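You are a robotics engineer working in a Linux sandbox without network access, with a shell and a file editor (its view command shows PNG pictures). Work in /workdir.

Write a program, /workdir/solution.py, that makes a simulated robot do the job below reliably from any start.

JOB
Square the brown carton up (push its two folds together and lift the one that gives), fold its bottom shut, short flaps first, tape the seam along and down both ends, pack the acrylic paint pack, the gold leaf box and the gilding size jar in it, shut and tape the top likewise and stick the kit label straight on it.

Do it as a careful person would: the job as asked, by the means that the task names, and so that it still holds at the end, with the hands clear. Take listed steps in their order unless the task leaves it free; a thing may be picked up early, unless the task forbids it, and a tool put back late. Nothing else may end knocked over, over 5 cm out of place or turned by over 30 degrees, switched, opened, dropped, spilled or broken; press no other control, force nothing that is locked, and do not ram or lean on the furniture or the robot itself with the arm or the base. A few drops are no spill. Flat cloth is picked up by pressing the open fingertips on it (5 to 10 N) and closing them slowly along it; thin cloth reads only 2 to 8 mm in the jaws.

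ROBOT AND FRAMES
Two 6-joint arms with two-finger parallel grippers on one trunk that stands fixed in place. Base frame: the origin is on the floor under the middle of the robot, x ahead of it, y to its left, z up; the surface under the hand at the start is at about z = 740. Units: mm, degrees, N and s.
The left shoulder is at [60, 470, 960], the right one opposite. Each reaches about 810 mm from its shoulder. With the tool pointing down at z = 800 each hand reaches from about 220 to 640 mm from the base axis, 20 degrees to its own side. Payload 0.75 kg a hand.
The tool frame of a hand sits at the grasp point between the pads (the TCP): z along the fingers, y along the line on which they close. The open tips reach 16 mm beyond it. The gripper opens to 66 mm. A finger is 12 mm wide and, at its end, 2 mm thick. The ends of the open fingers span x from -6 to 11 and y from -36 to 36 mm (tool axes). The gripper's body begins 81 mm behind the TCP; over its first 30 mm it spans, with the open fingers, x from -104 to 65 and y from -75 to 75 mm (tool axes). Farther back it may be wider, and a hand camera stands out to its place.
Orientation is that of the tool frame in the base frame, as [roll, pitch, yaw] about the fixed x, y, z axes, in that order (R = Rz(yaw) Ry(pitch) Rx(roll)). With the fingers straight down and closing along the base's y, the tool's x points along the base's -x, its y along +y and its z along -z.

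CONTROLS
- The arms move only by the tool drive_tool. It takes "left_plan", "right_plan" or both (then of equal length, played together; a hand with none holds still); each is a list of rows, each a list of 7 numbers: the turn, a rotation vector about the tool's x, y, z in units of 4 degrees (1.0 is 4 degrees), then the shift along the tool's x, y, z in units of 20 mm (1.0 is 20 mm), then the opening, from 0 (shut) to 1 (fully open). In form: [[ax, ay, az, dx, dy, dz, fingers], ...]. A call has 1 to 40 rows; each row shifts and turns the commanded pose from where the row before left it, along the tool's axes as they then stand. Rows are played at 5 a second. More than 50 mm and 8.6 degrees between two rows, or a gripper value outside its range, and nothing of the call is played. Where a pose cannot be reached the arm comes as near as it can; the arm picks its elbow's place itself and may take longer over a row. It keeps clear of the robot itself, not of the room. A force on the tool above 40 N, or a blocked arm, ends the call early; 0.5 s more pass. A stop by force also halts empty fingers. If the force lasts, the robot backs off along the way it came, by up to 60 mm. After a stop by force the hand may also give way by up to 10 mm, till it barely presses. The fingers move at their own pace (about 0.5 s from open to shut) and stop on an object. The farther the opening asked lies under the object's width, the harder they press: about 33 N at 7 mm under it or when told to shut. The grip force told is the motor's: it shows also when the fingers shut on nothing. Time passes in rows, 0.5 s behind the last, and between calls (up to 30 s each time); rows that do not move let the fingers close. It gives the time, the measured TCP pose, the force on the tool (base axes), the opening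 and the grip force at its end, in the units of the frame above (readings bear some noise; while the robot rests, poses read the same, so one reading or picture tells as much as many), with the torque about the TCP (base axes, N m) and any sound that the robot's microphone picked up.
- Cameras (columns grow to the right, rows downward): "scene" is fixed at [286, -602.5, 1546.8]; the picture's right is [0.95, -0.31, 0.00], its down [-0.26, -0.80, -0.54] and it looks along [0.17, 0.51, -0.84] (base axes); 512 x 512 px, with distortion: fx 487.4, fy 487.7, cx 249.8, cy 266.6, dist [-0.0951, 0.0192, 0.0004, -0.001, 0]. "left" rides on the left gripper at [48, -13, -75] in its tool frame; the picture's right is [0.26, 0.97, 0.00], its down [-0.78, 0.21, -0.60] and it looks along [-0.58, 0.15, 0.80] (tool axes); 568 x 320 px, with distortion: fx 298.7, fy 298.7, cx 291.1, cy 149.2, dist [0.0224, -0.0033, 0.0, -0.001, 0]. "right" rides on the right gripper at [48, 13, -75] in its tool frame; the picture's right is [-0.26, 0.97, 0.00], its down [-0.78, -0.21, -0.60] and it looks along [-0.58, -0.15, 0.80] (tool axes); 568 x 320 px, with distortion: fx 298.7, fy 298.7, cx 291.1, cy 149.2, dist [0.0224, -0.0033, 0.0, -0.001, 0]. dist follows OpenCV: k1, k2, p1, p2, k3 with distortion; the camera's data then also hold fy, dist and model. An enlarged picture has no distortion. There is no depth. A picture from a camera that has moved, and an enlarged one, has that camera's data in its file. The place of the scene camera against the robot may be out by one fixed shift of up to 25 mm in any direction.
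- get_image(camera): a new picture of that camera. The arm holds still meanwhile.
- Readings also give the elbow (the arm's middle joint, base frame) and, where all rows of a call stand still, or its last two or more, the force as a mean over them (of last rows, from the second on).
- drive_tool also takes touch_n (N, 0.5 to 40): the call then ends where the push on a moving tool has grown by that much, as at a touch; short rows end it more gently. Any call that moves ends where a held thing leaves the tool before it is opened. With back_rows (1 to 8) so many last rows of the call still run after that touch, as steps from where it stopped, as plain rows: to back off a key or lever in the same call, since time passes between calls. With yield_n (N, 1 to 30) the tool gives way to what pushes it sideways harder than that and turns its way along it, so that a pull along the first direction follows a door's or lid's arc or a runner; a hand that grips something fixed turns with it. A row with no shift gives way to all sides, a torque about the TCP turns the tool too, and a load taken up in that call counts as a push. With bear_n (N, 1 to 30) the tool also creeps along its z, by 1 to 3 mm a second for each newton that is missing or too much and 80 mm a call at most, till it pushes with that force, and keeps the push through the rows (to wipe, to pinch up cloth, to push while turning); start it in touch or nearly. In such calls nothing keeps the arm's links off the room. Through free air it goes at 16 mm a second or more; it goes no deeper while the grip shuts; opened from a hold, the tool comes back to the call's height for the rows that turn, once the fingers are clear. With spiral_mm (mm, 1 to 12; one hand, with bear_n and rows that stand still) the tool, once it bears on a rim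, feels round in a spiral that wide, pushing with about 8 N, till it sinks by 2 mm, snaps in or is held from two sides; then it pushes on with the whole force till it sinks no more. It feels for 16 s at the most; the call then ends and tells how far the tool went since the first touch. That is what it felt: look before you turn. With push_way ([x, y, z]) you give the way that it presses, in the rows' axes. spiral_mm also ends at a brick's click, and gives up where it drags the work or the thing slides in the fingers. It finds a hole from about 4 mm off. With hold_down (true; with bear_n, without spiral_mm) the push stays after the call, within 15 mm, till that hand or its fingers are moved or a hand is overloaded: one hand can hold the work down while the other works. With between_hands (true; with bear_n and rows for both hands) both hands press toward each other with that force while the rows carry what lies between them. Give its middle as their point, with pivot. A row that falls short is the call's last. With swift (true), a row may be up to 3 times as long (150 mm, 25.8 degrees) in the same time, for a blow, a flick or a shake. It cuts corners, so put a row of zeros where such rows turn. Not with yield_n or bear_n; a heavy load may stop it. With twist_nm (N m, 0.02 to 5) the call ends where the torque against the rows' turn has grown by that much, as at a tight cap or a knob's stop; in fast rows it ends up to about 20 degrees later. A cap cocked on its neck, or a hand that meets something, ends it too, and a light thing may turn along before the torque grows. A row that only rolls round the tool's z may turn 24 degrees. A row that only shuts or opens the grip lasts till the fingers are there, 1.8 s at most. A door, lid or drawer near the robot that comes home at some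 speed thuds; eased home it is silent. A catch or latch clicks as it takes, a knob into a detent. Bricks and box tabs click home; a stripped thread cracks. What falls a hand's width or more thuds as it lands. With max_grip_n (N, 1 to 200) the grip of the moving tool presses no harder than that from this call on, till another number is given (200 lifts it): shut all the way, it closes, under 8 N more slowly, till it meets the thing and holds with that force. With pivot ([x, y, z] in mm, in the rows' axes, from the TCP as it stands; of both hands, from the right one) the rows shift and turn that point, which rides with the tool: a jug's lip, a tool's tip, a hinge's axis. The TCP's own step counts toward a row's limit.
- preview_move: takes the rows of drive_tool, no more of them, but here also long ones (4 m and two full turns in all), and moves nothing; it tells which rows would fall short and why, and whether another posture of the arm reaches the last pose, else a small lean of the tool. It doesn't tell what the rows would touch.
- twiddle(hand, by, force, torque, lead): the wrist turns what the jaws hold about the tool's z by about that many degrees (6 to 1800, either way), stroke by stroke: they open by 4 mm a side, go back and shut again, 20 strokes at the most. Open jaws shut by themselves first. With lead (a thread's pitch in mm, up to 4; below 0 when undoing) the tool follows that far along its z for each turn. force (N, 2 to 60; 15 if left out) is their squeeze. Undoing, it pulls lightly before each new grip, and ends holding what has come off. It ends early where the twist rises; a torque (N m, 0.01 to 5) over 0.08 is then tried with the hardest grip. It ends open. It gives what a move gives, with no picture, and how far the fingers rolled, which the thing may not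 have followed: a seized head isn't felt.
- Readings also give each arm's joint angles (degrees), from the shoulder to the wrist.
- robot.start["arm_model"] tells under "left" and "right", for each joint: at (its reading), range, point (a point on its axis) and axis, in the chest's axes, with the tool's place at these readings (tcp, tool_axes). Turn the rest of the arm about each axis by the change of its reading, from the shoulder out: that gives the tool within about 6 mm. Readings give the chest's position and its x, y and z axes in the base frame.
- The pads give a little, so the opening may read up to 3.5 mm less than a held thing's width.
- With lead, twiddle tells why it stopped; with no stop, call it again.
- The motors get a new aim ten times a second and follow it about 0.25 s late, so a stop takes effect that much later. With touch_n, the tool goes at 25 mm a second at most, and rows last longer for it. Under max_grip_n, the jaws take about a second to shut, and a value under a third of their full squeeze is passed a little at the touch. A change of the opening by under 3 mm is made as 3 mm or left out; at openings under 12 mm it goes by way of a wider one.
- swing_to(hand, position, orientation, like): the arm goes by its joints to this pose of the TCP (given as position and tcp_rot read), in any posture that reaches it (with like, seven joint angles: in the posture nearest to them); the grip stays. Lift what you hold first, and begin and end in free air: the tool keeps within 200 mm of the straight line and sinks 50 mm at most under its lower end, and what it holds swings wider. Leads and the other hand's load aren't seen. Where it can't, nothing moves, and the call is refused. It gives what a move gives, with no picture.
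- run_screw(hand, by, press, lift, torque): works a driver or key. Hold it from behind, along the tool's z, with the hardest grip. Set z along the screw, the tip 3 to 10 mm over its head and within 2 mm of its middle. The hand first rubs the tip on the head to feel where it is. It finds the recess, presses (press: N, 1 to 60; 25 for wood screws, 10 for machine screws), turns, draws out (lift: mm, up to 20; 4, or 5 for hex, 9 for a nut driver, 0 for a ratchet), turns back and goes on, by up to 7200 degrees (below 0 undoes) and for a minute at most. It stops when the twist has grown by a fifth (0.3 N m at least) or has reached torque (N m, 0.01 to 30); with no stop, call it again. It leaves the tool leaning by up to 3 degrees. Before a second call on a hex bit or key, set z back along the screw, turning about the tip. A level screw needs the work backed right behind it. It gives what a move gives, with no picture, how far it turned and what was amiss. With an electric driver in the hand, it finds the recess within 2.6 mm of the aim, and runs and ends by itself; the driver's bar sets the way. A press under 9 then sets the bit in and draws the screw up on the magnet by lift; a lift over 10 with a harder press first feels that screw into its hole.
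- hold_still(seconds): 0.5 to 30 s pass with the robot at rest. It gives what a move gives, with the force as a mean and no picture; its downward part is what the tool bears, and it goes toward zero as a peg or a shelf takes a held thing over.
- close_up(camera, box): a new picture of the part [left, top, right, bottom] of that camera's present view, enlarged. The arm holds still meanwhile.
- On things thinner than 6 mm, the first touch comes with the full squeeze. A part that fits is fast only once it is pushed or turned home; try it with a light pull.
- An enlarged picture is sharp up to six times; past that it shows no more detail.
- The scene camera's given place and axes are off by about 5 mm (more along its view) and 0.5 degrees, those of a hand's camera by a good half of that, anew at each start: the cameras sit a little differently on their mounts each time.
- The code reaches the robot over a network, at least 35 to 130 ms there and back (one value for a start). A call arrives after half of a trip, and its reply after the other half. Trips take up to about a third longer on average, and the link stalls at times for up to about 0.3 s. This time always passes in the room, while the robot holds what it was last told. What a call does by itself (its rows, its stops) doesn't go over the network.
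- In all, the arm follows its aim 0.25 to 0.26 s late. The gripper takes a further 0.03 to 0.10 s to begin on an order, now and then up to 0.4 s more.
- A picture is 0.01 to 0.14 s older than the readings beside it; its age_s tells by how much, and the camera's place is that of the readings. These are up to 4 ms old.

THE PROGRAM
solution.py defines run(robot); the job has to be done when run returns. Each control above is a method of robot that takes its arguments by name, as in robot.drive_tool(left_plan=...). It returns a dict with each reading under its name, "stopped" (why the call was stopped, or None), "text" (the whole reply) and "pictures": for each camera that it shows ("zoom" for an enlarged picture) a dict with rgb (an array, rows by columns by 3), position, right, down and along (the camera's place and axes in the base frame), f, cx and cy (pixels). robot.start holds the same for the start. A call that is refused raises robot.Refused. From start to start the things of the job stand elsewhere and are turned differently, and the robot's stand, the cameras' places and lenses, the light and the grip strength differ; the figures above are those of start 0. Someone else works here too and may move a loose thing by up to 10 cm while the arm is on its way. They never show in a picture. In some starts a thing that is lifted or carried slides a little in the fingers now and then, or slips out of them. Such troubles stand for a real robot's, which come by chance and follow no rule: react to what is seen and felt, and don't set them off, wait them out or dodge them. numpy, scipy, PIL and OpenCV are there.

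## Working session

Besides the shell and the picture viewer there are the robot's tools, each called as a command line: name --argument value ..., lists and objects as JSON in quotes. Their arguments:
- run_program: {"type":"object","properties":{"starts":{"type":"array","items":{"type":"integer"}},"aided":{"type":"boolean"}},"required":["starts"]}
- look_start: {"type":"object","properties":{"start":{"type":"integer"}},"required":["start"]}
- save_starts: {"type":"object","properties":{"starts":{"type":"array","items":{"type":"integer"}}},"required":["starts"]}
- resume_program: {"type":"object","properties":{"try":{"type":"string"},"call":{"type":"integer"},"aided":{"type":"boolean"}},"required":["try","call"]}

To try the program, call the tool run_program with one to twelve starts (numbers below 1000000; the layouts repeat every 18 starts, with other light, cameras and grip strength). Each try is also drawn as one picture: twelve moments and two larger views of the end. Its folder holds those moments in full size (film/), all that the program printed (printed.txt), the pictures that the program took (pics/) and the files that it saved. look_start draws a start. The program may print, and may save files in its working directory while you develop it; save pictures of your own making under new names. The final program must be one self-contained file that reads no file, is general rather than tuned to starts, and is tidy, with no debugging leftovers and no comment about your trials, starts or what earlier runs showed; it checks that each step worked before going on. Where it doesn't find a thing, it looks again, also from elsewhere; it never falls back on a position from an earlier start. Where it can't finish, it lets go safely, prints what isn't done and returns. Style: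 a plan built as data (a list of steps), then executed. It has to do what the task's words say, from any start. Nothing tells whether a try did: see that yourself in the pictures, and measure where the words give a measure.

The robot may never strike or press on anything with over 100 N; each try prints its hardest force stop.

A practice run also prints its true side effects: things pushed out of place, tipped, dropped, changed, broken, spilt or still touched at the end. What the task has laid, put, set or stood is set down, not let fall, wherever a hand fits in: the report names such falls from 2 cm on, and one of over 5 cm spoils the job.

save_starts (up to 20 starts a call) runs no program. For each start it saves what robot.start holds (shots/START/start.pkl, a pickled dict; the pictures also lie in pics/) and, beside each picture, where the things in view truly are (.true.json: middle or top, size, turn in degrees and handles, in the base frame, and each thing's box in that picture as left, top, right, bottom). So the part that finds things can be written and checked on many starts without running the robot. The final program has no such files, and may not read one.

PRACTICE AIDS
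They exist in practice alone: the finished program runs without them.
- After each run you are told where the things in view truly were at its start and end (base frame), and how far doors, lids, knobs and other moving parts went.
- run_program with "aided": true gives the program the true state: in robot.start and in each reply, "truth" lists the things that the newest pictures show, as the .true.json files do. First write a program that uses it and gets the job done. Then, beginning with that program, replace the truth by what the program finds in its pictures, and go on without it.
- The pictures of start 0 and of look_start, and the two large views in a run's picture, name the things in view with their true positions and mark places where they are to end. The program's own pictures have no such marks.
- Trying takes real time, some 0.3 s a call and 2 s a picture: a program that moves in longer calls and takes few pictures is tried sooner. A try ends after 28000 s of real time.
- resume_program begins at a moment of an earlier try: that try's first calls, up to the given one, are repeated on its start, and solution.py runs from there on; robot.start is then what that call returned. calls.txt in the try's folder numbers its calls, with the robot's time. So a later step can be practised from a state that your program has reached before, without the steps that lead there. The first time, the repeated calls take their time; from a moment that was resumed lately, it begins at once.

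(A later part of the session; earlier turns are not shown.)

```bash
cd /workdir; cat src/build.sh; ls src; cat src/dev*.py 2>/dev/null | head -220
```

```text
#!/bin/bash
# build.sh 'json cfg' extra files...
cd /workdir/src; echo "$1" > cfg.json; shift
cat s1_geom.py s2_arm.py s3_world.py s4_*.py s5_*.py s6_main.py dev_common.py dev_log.py "$@" > ../solution.py
python -m py_compile ../solution.py
python - <<'P'
import json,pickle
c=json.load(open('cfg.json'))
if c.get('from'): print('resume',c['from'],pickle.load(open(f"/workdir/runs/{c['from']}/ck{c['first']:02d}.pkl",'rb'))['n'])
P
build.sh
cfg.json
dev_common.py
dev_log.py
dry.py
final.sh
off.py
s1_geom.py
s2_arm.py
s3_world.py
s4_1pic.py
s4_2eyes.py
s5_steps.py
s6_main.py


# ============================================================ development overlay
import json, glob, pickle, sys, types, time, os
np.set_printoptions(precision=1, suppress=True, linewidth=220)
EDGE = [225,320,225,225,280,270,275,287,260,295,293,230,295,215,287,277,297,260]
LEFT_EDGE = [445,450,495,495,450,550,500,500,480,420,500,370,380,445,370,400,500,480]
LEAF = [685,775,605,680,730,725,728,690,695,755,735,655,728,690,728,712,675,690]
HUB = [(478,-527,22),(554,-472,38),(495,-405,27),(466,-470,-12),(522,-499,11),(569,-372,23),(519,-466,17),(546,-341,3),(487,-438,13),(535,-567,-8),(532,-430,29),(461,-646,-1),(519,-550,12),(455,-503,10),(566,-594,2),(504,-558,13),(523,-476,7),(491,-488,-5)]
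CAL = {8:{'right':vec(-0.45,-0.49,0.79,0.71,-0.83,-1.02),'left':vec(-0.82,-0.12,0.14,2.3,0.44,1.24)},13:{'right':vec(-0.52,-0.89,1.04,0.73,-0.91,-0.36),'left':vec(0.55,0.19,-0.46,-3.3,2.12,1.6)}}
WALLS = ('front','right','back','left')
def kabsch(P,Q):
    a,b=P.mean(0),Q.mean(0); U,_,Vt=np.linalg.svd((Q-b).T@(P-a)); T=np.eye(4); T[:3,:3]=U@np.diag([1,1,np.linalg.det(U@Vt)])@Vt; T[:3,3]=b-T[:3,:3]@a
    return T
def true_carton(things, old=None):
    T={t['name']:t for t in things}; g=lambda n:T.get('brown carton'+n)
    an=[t['now'] if w!='back' else 180-t['now'] for w in WALLS[1:] if (t:=g(f' {w} wall'))]
    fl=np.array([[(g(f' {w} {e} flap') or {}).get('now',np.nan) for w in WALLS] for e in('bottom','top')],float)
    if old is not None: fl=np.where(np.isnan(fl),old.flaps,fl)
    c=Carton(np.eye(4),an[0] if an else (old.shear if old else FLAT),np.nan_to_num(fl)); pan=c.boxes(); P,Q=[],[]
    for i,w in enumerate(WALLS):
        for j,n in enumerate((f' {w} wall' if i else '',f' {w} bottom flap',f' {w} top flap')):
            if g(n): P.append(origin(pan[3*i+j].pose)); Q.append(g(n)['centre'])
    if len(P)<3 or np.linalg.svd(np.array(P)-np.mean(P,0))[1][1]<10: return None
    c.pose=kabsch(np.array(P),np.array(Q,float)); return c
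def tidy(c):
    if abs(c.pose[2,2])>.7:
        c=c.upright(); return replace(c,pose=shift(*origin(c.pose))@rot_z(heading(c.pose)))
    if c.pose[2,1]>0:
        b=c.base; return replace(Carton.lying(shift(*origin(b)[:2],TABLE)@rot_z(heading(b)),c.shear),flaps=c.flaps)
    return c
def foot(t): return shift(*t['centre'][:2],t['foot_top_z'][0])@rot_z(t['yaw'])
def layout_things(n):
    T={}
    for f in glob.glob(f'/workdir/shots/{n}/pics/*.true.json'):
        for t in json.load(open(f))['things']: T[t['name']]=t
    return T
def fill_scene(scene,n):
    T=layout_things(n); t=T.get('brown carton') or dict(centre=[505,-75],yaw=-128)
    scene.carton=Carton.lying(shift(*t['centre'][:2],TABLE)@rot_z(t['yaw']+90),FLAT)
    if 'brown carton' not in T and true_carton(T.values()): scene.carton=tidy(true_carton(T.values()))
    for it in scene.items: it.pose=foot(T[it.name])
    t=T['kit label']; scene.feeder.pose=shift(*t['centre'][:2],TABLE)@rot_z(t['yaw']+90)@shift(26)
    x,y,a=HUB[n]; scene.gun.pose=shift(x,y,TABLE+GUN_HEIGHT)@rot_z(a)@shift(*-ROLL)
    scene.near_edge,scene.left_edge=EDGE[n],LEFT_EDGE[n]; scene.unseen=[]
    scene.leaflet.pose=shift(LEAF[n],-175,TABLE)
def layout_of(start):
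    T={t['name']:t for t in start['truth']}; score=[]
    for n in range(18):
        L=layout_things(n); score.append(np.mean([np.linalg.norm(vec(*L[k]['centre'])-T[k]['centre']) for k in T if k in L and 'centre' in T[k]]))
    return int(np.argmin(score))
def show(c):
    if abs(c.pose[2,2])>.7:
        c=c.upright(); return f"up {origin(c.pose)} az {heading(c.pose):.1f} tilt {np.degrees(np.arccos(min(1,c.pose[2,2]))):.0f} sh {c.shear:.0f} fl {c.flaps[0].round()} {c.flaps[1].round()}"
    return f"ly {origin(c.pose)} x {c.pose[:3,0]*100} z {c.pose[:3,2]*100} sh {c.shear:.0f} fl {np.abs(c.flaps).max(1).round()}"

def regun(scene):
    g=scene.gun; scene.gun=Gun(**vars(g))
    if abs(g.shape[0].pose[2,2])>.9: scene.gun.shape=GUN
def draw(p,boxes,others,scale=1.):
    im=cv2.undistort(p.shot['rgb'],p.lens,vec(*p.shot.get('dist',[0]*5)))[...,::-1].copy(); im[p.shown<.5,0]=np.minimum(im[p.shown<.5,0],200)+40
    im=cv2.resize(im,None,fx=scale,fy=scale,interpolation=cv2.INTER_CUBIC)
    o=outline_of(boxes,origin(p.pose),4,others); pts=place(invert(p.pose),o.on(boxes)); n=o.normals@p.pose[:3,:3]
    for c in set(o.colours):
        k=o.colours==c; off,found,vis=p.find_edges(c,pts[k],n[k],4)
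        for uv,a,f,v in zip(p.pixels(pts[k]),off,found,vis):
            if v: cv2.circle(im,tuple((((uv+.5)*scale-.5)*16).round().astype(int).tolist()),24,(0,255,0) if f and abs(a)<3 else (0,255,255) if f else (0,0,255),-1,cv2.LINE_AA,4)
    return im
def strip(ims,h=320): return np.hstack([cv2.resize(i,(int(i.shape[1]*h/i.shape[0]),h),interpolation=cv2.INTER_AREA) for i in ims])


# ---- logging and checkpoints
import re
CFG = json.load(open('/workdir/src/cfg.json'))
STRENGTH={}; T0=time.time(); LOGF = open('log.txt','w'); NCALL=[0]; LAST={}; TRUTH={}
def log(*a): LOGF.write(' '.join(map(str,a))+'\n'); LOGF.flush()
_call=Rig.call
def call(self,control,**k):
    if NCALL[0]==CFG.get('calls'): NCALL[0]+=1; raise Enough()
    NCALL[0]+=1; r=_call(self,control,**k); LAST.update(r)
    for h in('left','right'): STRENGTH[h]=max(STRENGTH.get(h,0),r.get(h+'_grip_force',0))
    for t in r.get('truth') or []:
        if r.get('pictures'): TRUTH[t['name']]=FRESH[t['name']]=t
    for l in r['text'].split('\n'):
        if l.startswith('heard'): log('     ',l)
        elif control in('drive_tool','swing_to') and l.strip() and not re.match(r'(time|left|right|chest|truth|stops so)',l) and not r.get('stopped'): log('      TEXT',NCALL[0],l[:260])
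    if r.get('stopped'): log('      STOP',r['stopped'])
    return r
Rig.call=call
def status(a):
    e=invert(a.target)@a.pose
    return f"{a.name[0]} {origin(a.pose).round().astype(int)} e{origin(a.pose)-origin(a.target)} r{np.linalg.norm(turn_of(e)):.1f} F{np.round(LAST.get(a.name+'_force',[0])).astype(int)} w{a.width:.1f}"+(f' q{a.joints.round().astype(int)} dq{(a.joints-a.row[:6]).round().astype(int)}' if CFG.get('q') else '')
_play=Rig.play
def play(self,*legs,**o):
    if legs[0].name in CFG.get('split',[]) and len(legs[0].stretches)>CFG.get('chunk',1):
        k=CFG.get('chunk',1)
        for i in range(0,len(legs[0].stretches),k):
            play(self,*(l._replace(stretches=l.stretches[i:i+k]) for l in legs),**o)
        return
    try: _play(self,*legs,**o)
    finally:
        if legs[0].name not in CFG.get('mute',['near','leave','in','shut','open','above','up']): log(f"  {NCALL[0]:4d} {legs[0].name:8s}",' | '.join(status(l.arm) for l in legs))
    if legs[0].name in CFG.get('snap',[]) : snap(self,legs[0].name)
Rig.play=play
def snap(rig,tag):
    if 'zoom' in CFG and tag not in('carton','items'): r=rig.call('close_up',camera='scene',box=CFG['zoom']); im=r['pictures']['zoom']
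    else: r=rig.call('get_image',camera='scene'); im=r['pictures']['scene']
    cv2.imwrite(f'snap_{NCALL[0]:04d}_{tag}.jpg',im['rgb'][...,::-1])
    if r.get('truth'):
        c=true_carton(r['truth'])
        if rig.right.load.weight==GUN_WEIGHT: log('       gun',true_roller(r['truth']))
        log('       true',*([[t['centre'],t.get('yaw'),t.get('tilt')] for t in r['truth'] if t['name'] in CFG['watch']] if 'watch' in CFG else [show(c) if c else None]))
        for a in rig.arms:
            for t in r['truth']:
                if a.load.weight and t['name'] in CFG.get('watch',[]) and 'carton' not in t['name']: log('       in hand',place(invert(a.pose),place(GAUGE[0],t['centre'])))
    for h in CFG.get('hands',[]): cv2.imwrite(f'snap_{NCALL[0]:04d}_{tag}_{h}.jpg',rig.call('get_image',camera=h)['pictures'][h]['rgb'][...,::-1])
    return r
_swing=Rig.swing
def swing(self,arm,j):
    if np.abs(arm.joints[:3]-j[:3]).max()>.1 and abs(abs(j[4])-BENT)>.01: log('      swing',arm.name,arm.joints,j)
    r=_swing(self,arm,j)
    if not r: log('      REFUSED',NCALL[0],arm.name,arm.joints.round(),j.round(),origin(arm.pose).round(),origin(arm.hand(j)).round(),ROUTE[0])
    return r
_tr=Rig.take_route
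def take_route(s,arm,*a):
    r=_tr(s,arm,*a)
    if not r: log('      STUCK',NCALL[0],arm.name,arm.joints.round(),arm.row[:6].round(),ROUTE[0])
    return r
Rig.take_route=take_route
ROUTE=['']; _fr=find_route
def find_route(a,g,f): r=_fr(a,g,f); ROUTE[0]=' '.join(str(x.round().astype(int)) for x in r); return r
Rig.swing=swing
def enc(v):
    if isinstance(v,(Carton,Thing)): return ('@',type(v).__name__,{k:enc(x) for k,x in v.__dict__.items()})
    if isinstance(v,Box): return ('@','Box',v._asdict())
    if isinstance(v,list): return [enc(x) for x in v]
    return v
def dec(v):
    if isinstance(v,tuple) and v and isinstance(v[0],str) and v[0]=='@': return globals()[v[1]](**{k:dec(x) for k,x in v[2].items() if k!='spot'})
    if isinstance(v,list): return [dec(x) for x in v]
    return v
def cameras(E): return [E.fixed,*E.hands.values()]
def state(job):
    arms={a.name:{k:(v.__dict__ if k=='load' else v) for k,v in a.__dict__.items()} for a in job.rig.arms}
    return dict(n=NCALL[0],arms=arms,scene={k:enc(v) for k,v in job.scene.__dict__.items()},cams=[(c.error,c.mount,c.table_tone) for c in cameras(job.eyes)],truth=TRUTH,gauge=GAUGE[0])
def save_state(job,name): pickle.dump(state(job),open(name,'wb'))
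def load_state(job,name):
    S=pickle.load(open(name,'rb')); NCALL[0]=S['n']; TRUTH.update(S['truth']); GAUGE[0]=S['gauge']
    for a in job.rig.arms:
        for k,v in S['arms'][a.name].items(): setattr(a,k,Load(**v) if k=='load' else v)
        if 'trimmed_at' not in S['arms'][a.name]: a.trimmed_at=a.row[:6].copy()
    for k,v in S['scene'].items(): setattr(job.scene,k,dec(v))
    regun(job.scene)
    for a,b in zip(job.scene.items,Scene().items): a.across=b.across
    for c,v in zip(cameras(job.eyes),S['cams']): c.error,c.mount,c.table_tone=v
GAUGE=[np.eye(4)]; FRESH={}
def versus(thing):
    if thing.pose is None: return 'none'
    if isinstance(thing,Carton):
        t=true_carton(FRESH.values())
        if t is None: return show(thing)
        t=t.at(GAUGE[0]@t.pose); return show(thing)+'\n             true '+show(t)
    n={'tape gun':'red tape gun','label feeder':'kit label'}.get(thing.name,thing.name); c=origin(thing.boxes()[0].pose if n=='kit label' else thing.pose); s=f'{thing.name} {c[:2]} {heading(thing.pose):.0f}'
    t=FRESH.get(n)
    if t and n!='leaflet': s+=f" err {(c-place(GAUGE[0],t['centre']))[:2]} {wrap(heading(thing.pose)-t['yaw']-90*(n=='kit label')-heading(GAUGE[0]),180) if thing.turns else 0:.1f}"
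    return s
FITS=[]; SHOTS=[]
_P=Picture.__init__
def _pinit(s,camera,shot,body):
    _P(s,camera,shot,body); s.shot=shot; s.n=NCALL[0]; SHOTS[:]=[shot]
    if CFG.get('rec'): pickle.dump(dict(cam=camera.name,shot=shot,body=body,read=s.read),open(f'p{NCALL[0]:04d}.pkl','wb'))
Picture.__init__=_pinit
_refine=Eyes.refine
def refine(s,thing,pictures,*a,**k):
    r=_refine(s,thing,pictures,*a,**k); FITS[:]=[f for f in FITS if f[1] is pictures]+[(r,pictures,s.surroundings(thing))]; return r
Eyes.refine=refine
def spy(name):
    old=getattr(Eyes,name)
    def new(s,thing,*a,**k):
        FITS.clear(); FRESH.clear(); n=NCALL[0]; r='raised'
        try: r=old(s,thing,*a,**k); return r
        finally:
            if FITS:
                last=[f for f in FITS if f[1] is FITS[-1][1]]; b=max(last,key=lambda f:f[0].fit.score); f=b[0].fit
                log(f'    {n:4d} {name} {r} [{f.matched}/{f.shown} d{f.doubt:.1f} n{len(FITS)} p{len(b[1])}]',versus(thing))
                cv2.imwrite(f'look_{n:04d}_{name}.jpg',strip([draw(p,b[0].thing.boxes(),b[2]) for p in b[1][-4:]]))
    setattr(Eyes,name,new)
spy('find'); spy('confirm'); spy('update')
JOB=[]
_ji=Job.__init__
def ji(s,r): _ji(s,r); JOB.append(s)
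Job.__init__=ji
def seam_frame(): return invert(top_of(JOB[0].scene.carton)@shift(z=CARD/2))
def true_roller(truth):
    for t in truth:
        if 'tape gun' in t['name']:
            f=lambda p: place(seam_frame(),place(GAUGE[0],p)); c,h=f(t['centre']),f(t['handles'][0])
            s2=azimuth((c-h)[[0,2]])+np.degrees(math.atan2(17.5,93)); r=c[[0,2]]+141*vec(cos(s2),sin(s2))-50*vec(sin(s2),-cos(s2))
            return f'true slant {s2:.0f} roller [{r[0]:.0f} {c[1]+1.5*(c[1]-h[1]):.0f} {r[1]:.0f}]'
_ih=Eyes.in_hand
def in_hand(s,thing,arm,grip):
    FRESH.clear(); n=NCALL[0]; g=s.glance; P=[]; s.glance=lambda *a:(P.extend(g(*a)),P)[1]
    r=_ih(s,thing,arm,grip); del s.glance; F=seam_frame()
    log(f'    {n:4d} in_hand [{r.fit.matched}/{r.fit.shown} p{len(P)}]',r.fit.values,'nominal',place(F@arm.pose@invert(grip),ROLLER).round(),'seen',place(F@r.thing.pose,ROLLER).round(),true_roller(FRESH.values()))
    cv2.imwrite(f'look_{n:04d}_inhand.jpg',strip([draw(p,r.thing.boxes(),BACKDROP) for p in P]))
    return r
Eyes.in_hand=in_hand
def told(name):
    old=globals()[name]
    def new(job,*a): n=NCALL[0]; r=old(job,*a); log(f'    {n:4d} {name} {r} ({NCALL[0]-n} calls)'); cv2.imwrite(f'look_{n:04d}_{name}.jpg',SHOTS[-1]['rgb'][...,::-1]); return r
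    globals()[name]=new
told('tape_shows'); told('item_shows'); told('label_skew')
_survey=Eyes.survey
def survey(s):
    _survey(s); FRESH.update(TRUTH); t=true_carton(TRUTH.values())
    if t: GAUGE[0]=s.scene.carton.pose@invert(tidy(t).pose)
    log('    edges',s.scene.near_edge,s.scene.left_edge,'gauge',place(GAUGE[0],(400,-100,740))-(400,-100,740),f'{heading(GAUGE[0]):.1f}','offs',*(a.offsets for a in s.rig.arms))
    for th in s.scene.things(): log('      ',versus(th).split('\n')[0])
Eyes.survey=survey
_cal=Eyes.calibrate
```

```bash
cd /workdir; grep -l "Setback at 'tape the.*left the tool" runs/*/printed.txt | wc -l; for f in $(grep -l "Setback at '\(tape the\|have the tape gun\).*left the tool" runs/*/printed.txt); do d=$(dirname $f); echo "$d: $(grep -c 'Not done' $f) notdone; $(grep "Setback" $f | grep -i "gun" | cut -c1-90 | sort | uniq -c | tr '\n' ';')"; done; ls -d runs/1[01][0-9]_* runs/12[0-9]_* | wc -l; cat src/s6_main.py
```

```text
10
runs/088_start60: 5 notdone; 
runs/096_start91: 0 notdone; 
runs/102_start111: 0 notdone; 
runs/102_start115: 0 notdone; 
runs/107_start128: 0 notdone; 
runs/113_start1086: 0 notdone; 
runs/119_start3018: 0 notdone;       1 Setback at 'have the tape gun in its place': a move was stopped: stopped in row 36 (right ;
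runs/121_start4026: 0 notdone; 
runs/121_start4032: 0 notdone; 
runs/122_start4038: 0 notdone; 
runs/122_start4039: 22 notdone;       6 Setback at 'have the tape gun in its place': cannot find the tape gun;
162
# ---------------------------------------------------------------------------- checks

def seen_carton(job, all_round=False):
    job.eyes.find(job.scene.carton, all_round)
    return job.scene.carton


def is_squared(carton):
    return abs(carton.shear - 90) < 13


def lies_ready(job):
    carton = seen_carton(job)
    return is_squared(carton) or erecting_move(job, carton).spare > 0


def is_open(job):
    return seen_carton(job).shear >= GAPING


def is_square(job):
    return is_squared(seen_carton(job))


def is_set(job, standing, work):
    carton = seen_carton(job)
    return carton.stands == standing and work(job, carton).spare > 0


def stands_for_sealing(job):
    return is_set(job, True, sealing_move)


def is_turned(job):
    return is_set(job, False, standing_move) or job.scene.carton.stands_on_bottom


def is_top_up(job):
    return is_set(job, True, packing_move) and job.scene.carton.stands_on_bottom


def flaps_within(job, walls, least, most, all_round=False):
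    angles = seen_carton(job, all_round).flaps[0, list(walls)]
    return least < angles.min() and angles.max() < most


def is_shut(job):
    """Whether all flaps are down; a hand that holds them has to bear on both sides of the seam."""
    if not flaps_within(job, range(4), 70, 100):
        return False
    _, across, up = place(invert(top_of(job.scene.carton)), origin(job.left.pose))
    return job.left.is_free or (abs(across) < 19 and 0 < up < 20)


def is_taped(job):
    seen_carton(job)
    return not job.holds_flaps and tape_shows(job) and is_shut(job)


def gun_is_back(job):
    return job.held is None and job.scene.gun.name not in job.homes


def is_packed(job, index):
    seen_carton(job)
    item = job.scene.items[index]
    return item.slot is not None and item_shows(job, item)


def is_labelled(job):
    seen_carton(job)
    skew = label_skew(job)
    return skew is not None and abs(skew) < 10


def hands_are_clear(job):
    return all(gaps(arm.body(), job.scene.boxes()) > 20 for arm in job.rig.arms)


# ---------------------------------------------------------------------------- the plan

class Step(NamedTuple):
    name: str
    do: Callable
    check: Callable
    anchor: bool = False    # after a setback, the work goes on from the last anchor


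def sealing(end, placing):
    gun_in_place = Step("have the tape gun in its place", return_gun, gun_is_back, anchor=True)
    return [gun_in_place,
            placing,
            Step(f"fold the short {end} flaps", fold_short_flaps,
                 partial(flaps_within, walls=(LEFT, RIGHT), least=55, most=100, all_round=True)),
            Step(f"fold the long {end} flaps", fold_long_flaps, is_shut),
            Step(f"tape the {end}", tape_seam, is_taped),
            gun_in_place]


def spreading(kind, walls):
    return Step(f"spread the {kind} flaps", partial(spread_flaps, walls=walls),
                partial(flaps_within, walls=walls, least=-90, most=-12))


PLAN = [
    Step("find the things", lambda job: job.eyes.survey(), lambda job: not job.scene.unseen, anchor=True),
    Step("lay the flat carton ready", lay_carton_ready, lies_ready, anchor=True),
    Step("push its folds together and lift the one that gives", open_carton, is_open),
    Step("square the carton up", square_carton, is_square),
    *sealing("bottom", Step("stand it bottom up",
                            partial(set_carton, standing=True, places=sealing_places, work=sealing_move),
                            stands_for_sealing)),
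    Step("lay it on its side", partial(set_carton, standing=False, places=turning_places, work=standing_move),
         is_turned, anchor=True),
    Step("stand it top up", partial(set_carton, standing=True, places=packing_places, work=packing_move),
         is_top_up),
    spreading("long", (NEAR, FAR)),
    spreading("short", (LEFT, RIGHT)),
    *(Step(f"pack the {item.name}", partial(pack_item, index=index), partial(is_packed, index=index))
      for index, item in enumerate(Scene().items)),
    *sealing("top", Step("draw it over for taping", tow_to_sealing, stands_for_sealing)),
    Step("make room for the label", make_room_for_label, partial(is_set, standing=True, work=label_move),
         anchor=True),
    Step("stick the label on", stick_label, is_labelled),
    Step("take the hands clear", clear_hands, hands_are_clear, anchor=True),
]
MOST_RETRIES = 5


def work_through(job, plan):
    """Carry out the steps, going back after setbacks; returns those that are not done."""
    index, begun, retries = 0, 0, [0] * len(plan)
    while index < len(plan):
        step, job.retries = plan[index], retries[index]
        try:
            if index >= begun or not step.check(job):
                begun = max(begun, index + 1)
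                step.do(job)
                require(step.check(job), "it has not worked")
            index += 1
        except (Trouble, ValueError) as trouble:
            print(f"Setback at '{step.name}': {trouble}")
            with suppress(Trouble, ValueError):
                job.let_go()
            retries[index] += 1
            if retries[index] > MOST_RETRIES or job.held:
                break
            while index and not plan[index].anchor:
                index -= 1
    return plan[index:]


def run(robot):
    job = Job(robot)
    undone = work_through(job, PLAN)
    if undone and job.scene.carton and not job.held:
        with suppress(Trouble, ValueError):
            clear_hands(job)
    for step in undone:
        print("Not done:", step.name)
```

```bash
cd /workdir; sed -n '/^_cal=Eyes.calibrate/,$p' src/dev_log.py; cat src/off.py; cat /tmp/ld.py; cat src/dry.py | head -80; ls dev | head -80
```

```text
_cal=Eyes.calibrate
def calibrate(s,*a): r=_cal(s,*a); f=_refine(s,r,a[1]).fit; log('    calibrated',f.matched,f.shown,len(a[1])); return r
Eyes.calibrate=calibrate
class Enough(Exception): pass
def run(robot):
    import traceback,builtins
    first=CFG.get('first',0)
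    if CFG.get('from'): robot.start['pictures']=pickle.load(open(f"/workdir/runs/{CFG['from']}/start.pkl",'rb'))['pictures']
    pickle.dump(dict(robot.start),open('start.pkl','wb'))
    job=Job(robot); count=[0]
    if CFG.get('from'): load_state(job,f"/workdir/runs/{CFG['from']}/ck{first:02d}.pkl")
    def say(*a):
        log('!!',*a); builtins.print(*a)
        if 'Setback' in a[0]:
            if not isinstance(sys.exc_info()[1],Trouble): log(traceback.format_exc(limit=-4))
            snap(job.rig,'setback'); count[0]+=1
            if count[0]>CFG.get('setbacks',99): raise Enough()
    globals()['print']=say
    def wrapped(i,step):
        def do(job): log(f'== {i} {step.name} (call {NCALL[0]}, t {LAST.get("time",0):.0f}, real {time.time()-T0:.0f})'); step.do(job)
        def check(job):
            r=step.check(job)
            if r and not os.path.exists(f'ck{i+1:02d}.pkl'): save_state(job,f'ck{i+1:02d}.pkl')
            return r
        return step._replace(do=do,check=check)
    try:
        plan=[wrapped(i,s) for i,s in enumerate(PLAN)][first:CFG.get('upto',99)]
        for step in work_through(job,plan): print('Not done:',step.name)
        if 'experiment' in globals(): experiment(job)
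        log('end',NCALL[0],STRENGTH,f'real {time.time()-T0:.0f}'); save_state(job,'ck99.pkl')
    except Enough: log('enough')
    except Exception:
        log(traceback.format_exc(limit=-4)); snap(job.rig,'fail')
"""offline vision helpers"""
import sys,glob,copy
for f in ['s1_geom.py','s2_arm.py','s3_world.py']+sorted(glob.glob('/workdir/src/s4_*.py'))+['dev_common.py']: exec(compile(open(f if f[0]=='/' else '/workdir/src/'+f).read(),f,'exec'))
class Fake:
    class Refused(Exception): pass
    def __init__(s,start): s.start=start
def load(run,calibrated=False):
    D=pickle.load(open(glob.glob(f'/workdir/runs/{run}*/rec.pkl')[0],'rb')); rig=Rig(Fake(D['start'])); E=Eyes(rig,Scene())
    cams={'scene':E.fixed,**{a.name:c for a,c in E.hands.items()}}; P=[]
    def setcal(v):
        rows=v[12:].reshape(5,6).copy(); E.fixed.error=rows[0]
        for i,(a,c) in enumerate(E.hands.items()): a.offsets,c.error=rows[1+i],rows[3+i]
    for r in D['rec']:
        if r['tag'] not in('start','first','cal'): setcal(D['values'])
        c=cams[r['cam']]
        if c.arm: c.arm.read=r['read']
        p=Picture(c,r['shot'],r['body']); p.tag=r['tag']; p.shot=r['shot']; P.append(p)
    if not calibrated: setcal(D['values']*0)
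    E.setcal=setcal
    return E,P,D
def sheet(ims,cols,name='a'):
    w=max(i.shape[1] for i in ims); rows=[]
    for i in range(0,len(ims),cols):
        r=ims[i:i+cols]; c=np.zeros((max(x.shape[0] for x in r),w*cols,3),np.uint8)
        for j,x in enumerate(r): c[:x.shape[0],j*w:j*w+x.shape[1]]=x
        rows.append(c)
    cv2.imwrite(f'/workdir/v/{name}.jpg',np.vstack(rows),[1,90])
def free_camera(p,boxes):
    """the picture's own camera correction against the boxes"""
    keep=p.camera.error.copy()
    def sk(v): p.camera.error=keep+v; return boxes
    r=fit([p],sk,vec(30,30,30,5,5,5),(25,14,8,5,3,3),ROBOT_BOXES); sk(r.values); pose=p.pose; p.camera.error=keep
    return pose,r
def dec(v):
    if isinstance(v,tuple) and v and isinstance(v[0],str) and v[0]=='@': return globals()[v[1]](**{k:dec(x) for k,x in v[2].items() if v[1]=='Box' or k in globals()[v[1]].__dataclass_fields__})
    if isinstance(v,list): return [dec(x) for x in v]
    return v
def replay(run,ck=1):
    """eyes with the checkpoint's state, and a loader for recorded pictures"""
    d=f'/workdir/runs/{run}'; rig=Rig(Fake(pickle.load(open(d+'/start.pkl','rb')))); E=Eyes(rig,Scene()); S=pickle.load(open(f'{d}/ck{ck:02d}.pkl','rb'))
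    for a in rig.arms: a.offsets=S['arms'][a.name]['offsets']
    for k,v in S['scene'].items(): setattr(E.scene,k,dec(v))
    regun(E.scene)
    cams={'scene':E.fixed,**{a.name:c for a,c in E.hands.items()}}
    for c,v in zip(cams.values(),S['cams']): c.error,c.mount,c.table_tone=v
    def pics(lo,hi):
        out=[]
        for f in sorted(glob.glob(d+'/p[0-9]*.pkl')):
            n=int(f[-8:-4])
            if lo<=n<=hi:
                r=pickle.load(open(f,'rb')); c=cams[r['cam']]
                if c.arm: c.arm.read=r['read']
                p=Picture(c,r['shot'],r['body']); p.shot=r['shot']; p.n=n; out.append(p)
        return out
    return E,pics,S
import sys; ARGS=sys.argv[1:]; sys.argv=sys.argv[:1]
exec(open('/workdir/src/dry.py').read())
np.set_printoptions(precision=1,suppress=True,linewidth=170)
def dec(v):
    if isinstance(v,tuple) and v and isinstance(v[0],str) and v[0]=='@': return globals()[v[1]](**{k:dec(x) for k,x in v[2].items() if v[1]=='Box' or k in globals()[v[1]].__dataclass_fields__})
    if isinstance(v,list): return [dec(x) for x in v]
    return v
def load(run,ck):
    d=f'/workdir/runs/{run}'; f=Fake(0); f.start=pickle.load(open(d+'/start.pkl','rb')); job=Job(f); S=pickle.load(open(f'{d}/ck{ck:02d}.pkl','rb'))
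    for a in job.rig.arms:
        for k,v in S['arms'][a.name].items(): setattr(a,k,Load(**v) if k=='load' else v)
        a.read=a.read+a.offsets; a.offsets=a.offsets*0
    for k,v in S['scene'].items(): setattr(job.scene,k,dec(v))
    regun(job.scene); return job
"""planning dry run: python dry.py layouts [-v]"""
import sys
for f in('s1_geom','s2_arm','s3_world','s4_1pic','s4_2eyes','s5_steps','s6_main','dev_common'): exec(compile(open(f'/workdir/src/{f}.py').read(),f,'exec'))
V='-v' in sys.argv; THR=12 if V else 5.5
class Fake:
    class Refused(Exception): pass
    def __init__(s,n): s.start=pickle.load(open(f'/workdir/shots/{n}/start.pkl','rb'))
ROWS=[0]; NEAR_ARMS=[99,'']; STEP=['']
def drive(self,rows,**o):
    n=len(next(iter(rows.values()))); ROWS[0]+=n+3
    B=[a.balls(rows[a][:,:6],rows[a][:,6]) if a in rows else a.body()[None] for a in self.arms]
    g=ball_gaps(*B).min()
    if g<NEAR_ARMS[0]: NEAR_ARMS[:]=g,STEP[0]+'/'+LEG[0]
    if g<8: LOG.append(f'ARMS {STEP[0][:12]}/{LEG[0]} {g:.0f}')
    for a,r in rows.items():
        if np.abs(r[0,:6]-a.row[:6]).max()>36: print('   !! jump',STEP[0],a.name,a.row[:6],r[0,:6])
        a.row=r[-1].copy(); a.read=a.row[:6].copy(); a.width=max(a.row[6]*JAWS,0)
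        if a.row[6]==0: a.width=3
tape_shows=item_shows=lambda *a:True; label_skew=lambda j:0
LEG=['']; _pl=Rig.play
def _play(s,*l,**o): LEG[0]=l[0].name+l[0].arm.name[0]; _pl(s,*l,**o); LEG[0]+='+'
Rig.play=_play
_req=require
def require(c,m):
    if 'slipped off' not in m and 'have missed the' not in m: _req(c,m)
Eyes.in_hand=lambda s,t,a,g:Sighting(t.at(a.pose@invert(g)),Fit(0,99,99,0))
def _sw(s,arm,j): arm.row=np.r_[j,arm.row[6],0,0,0]; arm.read=j.copy(); LOG.append('X'+arm.name[0]) if V else 0; LOG.append('LOADFLIP '+STEP[0]) if len(arm.load.balls) else 0; return True
Rig.swing=_sw
Grasp.holds=True; Rig.drive=drive; Rig.wait=lambda s,t:None
for k in('find','confirm','update'): setattr(Eyes,k,lambda s,*a,**k:True)
_T=Track.__init__
def _init(s,arm,legs,room,*a,**k): s.room=room; _T(s,arm,legs,room,*a,**k)
Track.__init__=_init
def why(t):
    if t.rows is None: return t.arm.name[0]+':reach'
    Q=t.rows[:,:6]; js=joint_spare(Q)
    leg=lambda i:next(n for n,sp in t.spans.items() if i<sp[-1].stop)
    if js<=t.spare+.01:
        m=np.minimum(Q-JOINT_LOW-3,JOINT_HIGH-Q-3); m[:,2]=Q[:,2]-22; m[:,4]=np.minimum(m[:,4],np.abs(Q[:,4])-5); m[1:]=np.minimum(m[1:],35-np.abs(np.diff(Q,axis=0))); i,j=np.unravel_index(m.argmin(),m.shape)
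        return f'{t.arm.name[0]}:q{j+1}={Q[i,j]:.0f}@{leg(i)}'
    B=t.balls(); i=t.room.gaps(B).argmin(); b=B[i,FIRST_FOREARM_BALL:]; D=np.array([x.distance(b[:,:3])-b[:,3] for x in t.room.boxes]); k,j=np.unravel_index(D.argmin(),D.shape)
    if D.min()-3>t.spare+.01: return f'{t.arm.name[0]}:table@{leg(i)}'
    return f'{t.arm.name[0]}:box{origin(t.room.boxes[k].pose).round().astype(int)}ball{j}@{leg(i)}'
_f=feasible; LOG=[]
def feasible(o,what,least=0):
    if o is not None and (V or o.spare<THR):
        m=f'{STEP[0][:11]}/{what[:6]}: {o.spare:.0f}'+''.join(' '+why(t) for t in getattr(o,'tracks',[o]) if t.spare<THR)+(f' lim {o.limit:.0f}' if getattr(o,'limit',99)<THR else '')
        if m not in LOG and not (m.startswith('pack') and o.spare>2.5 and not V): LOG.append(m)
    return _f(o,what,least)
_sa=set_aside
def set_aside(job,items,moves): LOG.append('ASIDE@'+STEP[0][:9]); _sa(job,items,moves)
def make(n):
    job=Job(Fake(n)); Eyes.survey=lambda s:fill_scene(s.scene,n); return job
def dry(n,upto=99):
    job=make(n); t0=time.time(); ROWS[0]=0; NEAR_ARMS[:]=99,''; LOG.clear(); places=[]
    for st in PLAN[:upto]:
        STEP[0]=st.name; t=time.time()
        try: st.do(job); require(st.check(job),'check')
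        except Trouble as e: print(n,'FAIL',st.name,e,LOG); return job
        c=job.scene.carton
        if 'ready' in st.name: places.append((*origin(c.base if c.shear<45 else c.pose)[:2].round().astype(int).tolist(),round(heading(c.pose))))
        if V: print(f'{st.name:30s} {time.time()-t:.1f}s',show(c),LOG); LOG.clear()
    print(n,f'ok {time.time()-t0:.0f}s sim {ROWS[0]/5:.0f}s arms {NEAR_ARMS[0]:.0f} ({NEAR_ARMS[1]})',places,LOG); return job
if __name__=='__main__' and len(sys.argv)>1:
    for n in (range(18) if sys.argv[1]=='all' else map(int,sys.argv[1].split(','))): dry(n)
007_start13.pkl
007_start8.pkl
col0.py
dry.py
e1.py
e10.py
e11.py
e12.py
e13.py
e14.py
e15.py
e16.py
e17.py
e18.py
e2.py
e3.py
e4.py
e5.py
e6.py
e7.py
e8.py
e9.py
final_v1.py
final_v2.py
final_v3.py
final_v4.py
grid.py
gun0.py
gun1.py
kin.py
lay.py
lib0.py
lib1.py
mk.sh
p.sh
s040.pkl
s042.pkl
s043.pkl
s044.pkl
s046.pkl
sheet.py
src_v1
src_v10
src_v11
src_v12
src_v13
src_v14
src_v15
src_v16
src_v2
src_v3
src_v4
src_v5
src_v6
src_v7
src_v8
src_v9
steps0.py
steps1.py
steps2.py
t.py
t2.py
t3.py
t4.py
t5.py
tape0.py
vis0.py
x
```

```bash
cd /workdir; sed -n 1,330p src/s5_steps.py
```

```text
# ---------------------------------------------------------------------------- shared moves

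class Grasp(NamedTuple):
    """How a hand holds a thing."""
    arm: Arm
    pose: np.ndarray    # of the hand, in the thing's frame
    width: float
    opening: float      # with which the hand comes to the thing
    squeeze: float
    load: Load

    @property
    def holds(self):
        return self.arm.width > self.width - 4


class Job:
    """The robot at work, with what it knows and what it holds."""

    def __init__(self, robot):
        self.rig = Rig(robot)
        self.scene = Scene()
        self.eyes = Eyes(self.rig, self.scene)
        self.left, self.right = self.rig.arms
        self.held = None        # a thing in hand, the grasp, and the pose it was taken from
        self.homes = {}         # where things that have slipped were taken from
        self.holds_flaps = False    # which spring open when they are let go
        self.retries = 0        # of the present step

    def begin(self, *tracks):
        """Bring the arms to the starts of their tracks."""
        for track in tracks:
            self.rig.travel(track.arm, track.rows[0, :6], self.scene.room(), track.rows[0, 6])

    def play(self, name, *tracks, **options):
        self.rig.play(*(track[name] for track in tracks), **options)

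    def close_in(self, *tracks):
        self.play("near", *tracks)
        self.rig.settle(*(track.arm for track in tracks))

    def approach(self, *tracks):
        self.begin(*tracks)
        self.close_in(*tracks)

    def reach(self, thing, plan, what, hands=2):
        """Plan a move, clear its way and bring the hands of its first tracks close to the thing;
        all over again if the thing then turns out to be elsewhere. One hand alone also follows a small shift."""
        if self.retries:
            self.eyes.find(thing)
        for attempt in range(6):
            move = feasible(plan(), what)
            if move.cartons and make_way(self, move):
                continue
            tracks, planned_for = move.tracks[:hands], origin(thing.pose)
            idle = self.rig.other(tracks[0].arm)
            if idle.is_free and ball_gaps(tracks[0].balls(), idle.body()).min() < (40 if hands == 2 else 150):
                self.eyes.rest(idle, origin(thing.pose))
            self.begin(*tracks)
            if self.eyes.confirm(thing, 2, attempt):
                self.close_in(*tracks)
                if self.eyes.confirm(thing, 5, attempt):
                    first = tracks[0].shifted(origin(thing.pose) - planned_for) if hands == 1 else tracks[0]
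                    return move._replace(tracks=(first, *move.tracks[1:]))
                self.rig.play(*(track["near"].reversed() for track in tracks))
            self.eyes.find(thing)
        raise Trouble(f"the {thing.name} does not stay in one place")

    def pick_up(self, thing, grasp, track):
        arm = grasp.arm
        self.play("in", track)
        require(np.linalg.norm(arm.miss) < 8, f"the hand does not get round the {thing.name}")
        self.play("shut", track, max_grip_n=grasp.squeeze)
        require(abs(arm.width - grasp.width) < 4, f"the jaws have missed the {thing.name}")
        self.held = thing, grasp, self.homes.pop(thing.name, arm.target @ invert(grasp.pose))
        arm.load, thing.pose = grasp.load, None
        self.play("lift", track)
        self.check_hold()

    def check_hold(self):
        thing, grasp, _ = self.held
        require(grasp.holds, f"the {thing.name} has slipped")

    def set_down(self, track):
        """Set down the thing in hand; returns its pose."""
        _, grasp, _ = self.held
        self.approach(track)
        self.check_hold()
        self.play("down", track)
        pose = grasp.arm.target @ invert(grasp.pose)
        self.held, grasp.arm.load = None, Load()
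        self.play("open", track)
        self.play("leave", track)
        return pose

    def transfer(self, thing, plan, what):
        """Pick a thing up and set it down, as the two tracks of the plan have it; returns its pose."""
        move = self.reach(thing, plan, what, hands=1)
        self.pick_up(thing, move.grasp, move.tracks[0])
        return self.set_down(move.tracks[1])

    def put_back(self):
        thing, grasp, home = self.held
        tracks = (put_track(grasp, shift(*aside) @ home, self.scene.room())
                  for aside in itertools.product((0, -20, 20), repeat=2))
        pose = self.set_down(feasible(first_possible(tracks), f"put the {thing.name} back", AT_A_PINCH))
        thing.pose = shift(*(origin(pose) - origin(home))[:2]) @ home

    def draw_back(self, arm):
        """Ease the hand's push, open it a little if it is empty, and take it up and back."""
        grip = arm.row[6] if arm.load.weight else min(1, (arm.width + 12) / JAWS)
        ways = ((50, 0), (40, 40), (0, 50), (0, 0))
        if not arm.load.weight and arm.row[6] == 0:
            ways = ((10, 60), (0, 40)) + ways
        legs = ({"away": [Key(arm.target, grip, rows=4), Key(shift(z=up) @ arm.target @ back(out), grip)]}
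                for up, out in ways)
        tracks = (Track(arm, way, Room([]), start=arm.row) for way in legs)
        self.play("away", feasible(first_possible(tracks), "draw back", -math.inf))

    def notice_loss(self):
        """If the thing in hand is gone, expect it under the hand; returns it if that is on the table."""
        if not self.held or self.held[1].holds:
            return None
        (thing, grasp, home), carton = self.held, self.scene.carton
        thing.pose = shift(*(origin(grasp.arm.pose) - origin(home @ grasp.pose))[:2]) @ home
        self.held, self.homes[thing.name], grasp.arm.load = None, home, Load()
        if isinstance(thing, Item) and carton.stands_on_bottom and carton.is_under(origin(thing.pose)):
            return thing.settle_in(carton, thing.pose)
        return thing

    def let_go(self):
        """Put back what is in hand, free both hands, and look for what has slipped."""
        lost = None
        for arm in (self.right, self.left):
            for _ in range(3):
                lost = self.notice_loss() or lost
                with suppress(Trouble):
                    self.draw_back(arm)
                    if self.held and self.held[1].arm is arm:
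                        self.put_back()
                    break
        if self.holds_flaps:
            self.scene.carton, self.holds_flaps = self.scene.carton.sprung(), False
        if lost:
            self.eyes.find(lost)


class Move(NamedTuple):
    """Tracks for the hands, and the shapes that the carton goes through meanwhile."""
    tracks: tuple
    cartons: tuple = ()
    limit: float = AMPLE
    grasp: Grasp = None
    cramps: Callable = None     # tells of an item whether it would be hard to get at afterwards

    @property
    def spare(self):
        return min([self.limit] + [track.spare for track in self.tracks])

    def carton_balls(self):
        return np.array([as_balls(np.vstack([panel.dots(25) for panel in carton.boxes()]))
                         for carton in self.cartons])

    def heeding(self, room, leaves=False):
        """The move, rated also by how near the carton comes to the things in the room. If it leaves
        its place, a tight start does not count against it."""
        if self.spare <= 0:
            return self
        balls = self.carton_balls()
        gap = gaps(balls, room.boxes)
        gap += leaves * max(0, AMPLE - gap[0]) * np.minimum(1, np.linspace(2, 0, len(gap)))
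        return self._replace(limit=min(self.limit, leeway(gap.min() + 2),
                                       room.loose_gaps(balls[1:] if len(balls) > 1 else balls).min() - 3))

    def touches(self, item):
        balls = [track.balls() for track in self.tracks] + [self.carton_balls()] * bool(self.cartons)
        return (min(gaps(each, [item.box()]).min() for each in balls) < IN_THE_WAY
                or bool(self.cramps and self.cramps(item)))


def best_track(arm, variants, room, **how):
    return best_of(Track(arm, legs, room, **how) for legs in variants)


def feasible(option, what, least=0.0):
    require(option is not None and option.spare > least, f"no room or reach to {what}")
    return option


def pick_track(grasp, poses, room, lift=80):
    """The best way to take a thing from above, as if it had one of these poses."""
    def legs(pose):
        def key(opening, up=0, **how):
            return Key(shift(z=up) @ pose @ grasp.pose, opening, **how)

        return {"near": [key(grasp.opening, 90), key(grasp.opening, 40)], "in": [key(grasp.opening, pace=10)],
                "shut": [key(0), key(0, rows=7)], "lift": [key(0, lift, pace=15)]}

    return best_track(grasp.arm, map(legs, poses), room, may_flip=False)


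def put_track(grasp, pose, room, clear=80, slide=0):
    """A way to set a thing down; the open fingers `slide` out from under one that leans on them."""
    def key(opening, up=0, out=0, **how):
        return Key(shift(z=up) @ pose @ grasp.pose @ back(out), opening, **how)

    held, loose = grasp.width / JAWS, min(1, (grasp.width + 10) / JAWS)
    legs = {"near": [key(held, clear), key(held, 14)], "down": [key(held, 1, pace=4)],
            "open": [key(loose, rows=3)] + [key(loose, 0, slide, pace=6)] * bool(slide),
            "leave": [key(loose, clear + 10, slide, pace=15)]}
    track = Track(grasp.arm, legs, room, load=grasp.load, may_flip=False)
    if track.rows is not None:
        track.rows[:track.spans["down"][-1].stop, 6] = 0
    return track


def work_room(scene):
    """The obstacles for work on the carton."""
    return Room(scene.boxes(scene.carton, *scene.items), [item.box() for item in scene.loose_items()])


def make_way(job, *moves):
    """Set aside the loose items that lie in the way of these moves; tells if there were any."""
    for count in range(2 * len(job.scene.items)):
        blocking = [item for item in job.scene.loose_items() if any(m.touches(item) for m in moves)]
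        if not blocking:
            return count > 0
        set_aside(job, blocking, moves)
    raise Trouble("things remain in the way")


# ---------------------------------------------------------------------------- moving the carton

class Hold(NamedTuple):
    """A hand on the carton: its pose (or one for each stage), opening and push in the carton's frame."""
    pose: np.ndarray
    grip: float
    push: np.ndarray
    friction: float = 0.0       # that the hand has to overcome on the way
    give: float = 0.0           # how far the carton yields before the hand holds it


def carrying(hold, way):
    """A hand that takes the carton along by pressing on it."""
    hands, pushes = way @ hold.pose, way[:, :3, :3] @ hold.push

    def key(stage, gap=0, lift=0, pressed=0, pull=NOWHERE, **how):
        return Key(shift(*(lift * Z - gap * unit(pushes[stage]))) @ hands[stage], hold.grip,
                   pressed * pushes[stage] + pull, **how)

    steps = np.diff(origin(hands), axis=0)
    pulls = hold.friction * steps / (np.linalg.norm(steps, axis=1, keepdims=True) + .1)
    return {"near": [key(0, hold.give + 30, 40), key(0, hold.give + 15)],
            "take": [key(0, pace=6), key(0, pressed=1, rows=3)],
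            "move": [key(stage, pressed=1, pull=pull, pace=12) for stage, pull in enumerate(pulls, 1)]
            + [key(-1, pressed=1)],
            "leave": [key(-1, rows=3), key(-1, hold.give + 15, pace=15), key(-1, hold.give + 30, 40)]}


def carry_move(job, carton, way, left_ways, right_ways):
    """The best of each hand's ways, if it has any, to take the carton through the poses of `way`."""
    room = work_room(job.scene)
    move = Move((), tuple(replace(carton, pose=pose) for pose in way)).heeding(room, leaves=True)
    for arm, variants in ((job.left, left_ways), (job.right, right_ways)):
        if variants and move.spare > 0:
            move = move._replace(tracks=move.tracks + (best_track(arm, variants, room),))
    return move


def carry(job, move, pinched=False):
    arms = [track.arm for track in move.tracks]
    job.play("take", *move.tracks, max_grip_n=HARDEST)
    if pinched:
        check_pinch(*arms)
    job.play("move", *move.tracks)
    job.rig.settle(*arms, within=2.5)
    job.scene.carton = move.cartons[-1].upright()
    job.play("leave", *move.tracks)


def level_ways(first, last):
    """Ways along the table from one pose to the other; the turn and the sideways shift each come
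    all along, late or early."""
    shares = np.linspace(0, 1, 9)
    timings = [timing.clip(0, 1) for timing in (shares, (shares - .4) / .6, shares / .6)]
    for sideways, turned in itertools.product(timings, timings):
        way = blend(first, last, turned)
        way[:, :3, 3] = origin(first) + np.c_[shares, sideways, shares] * (origin(last) - origin(first))
        yield way


DRAG_PRESS = 14.0
GYRATION = 105.0    # radius at which the table's friction acts on the flat carton


def pressed_flat(carton):
    """The lying carton as it is under a finger, and by how much it yields till then."""
    return Carton.lying(carton.base, FLAT), WIDTH * sin(carton.shear - FLAT)


def drag_move(job, carton, goal):
    """Both hands press the lying carton flat and take it along."""
    flat, give = pressed_flat(carton)

    def ways(side, pull, spots, way):
        for (dip, toward), (x, y) in itertools.product(((58, 70), (50, 50), (50, 90), (38, 65)), spots):
            hand = invert(flat.pose) @ flat.base @ shift(x, y, 14) @ aim(-side * toward, dip)
            yield carrying(Hold(hand, 0, -DRAG_PRESS * Y, pull, give), way)

    return best_of(carry_move(job, flat, way, ways(1, 3.5, ((-20, 50), (-90, 50), (-90, -30), (-100, 80)), way),
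                              ways(-1, 6, ((-20, -190), (-90, -190)), way))
                   for way in level_ways(flat.pose, goal.pose))


def trailing(pose, spots):
    """The poses of a flat carton that swings behind a finger which goes through the spots."""
    way = [pose]
    for here, there in zip(spots, spots[1:]):
        lever = here - origin(way[-1])
        turn = np.cross(lever, there - here)[2] / (GYRATION ** 2 + lever @ lever)
        way.append(shift(*there) @ rot_z(np.degrees(turn)) @ shift(*-here) @ way[-1])
    return way


def fetch_move(job, carton, misplacement):
    """The right hand alone presses the lying carton flat and takes it as near to its place as it can."""
    flat, give = pressed_flat(carton)
    middle = flat.base @ shift(0, -WIDTH / 2, 14)

    def option(spots):
```

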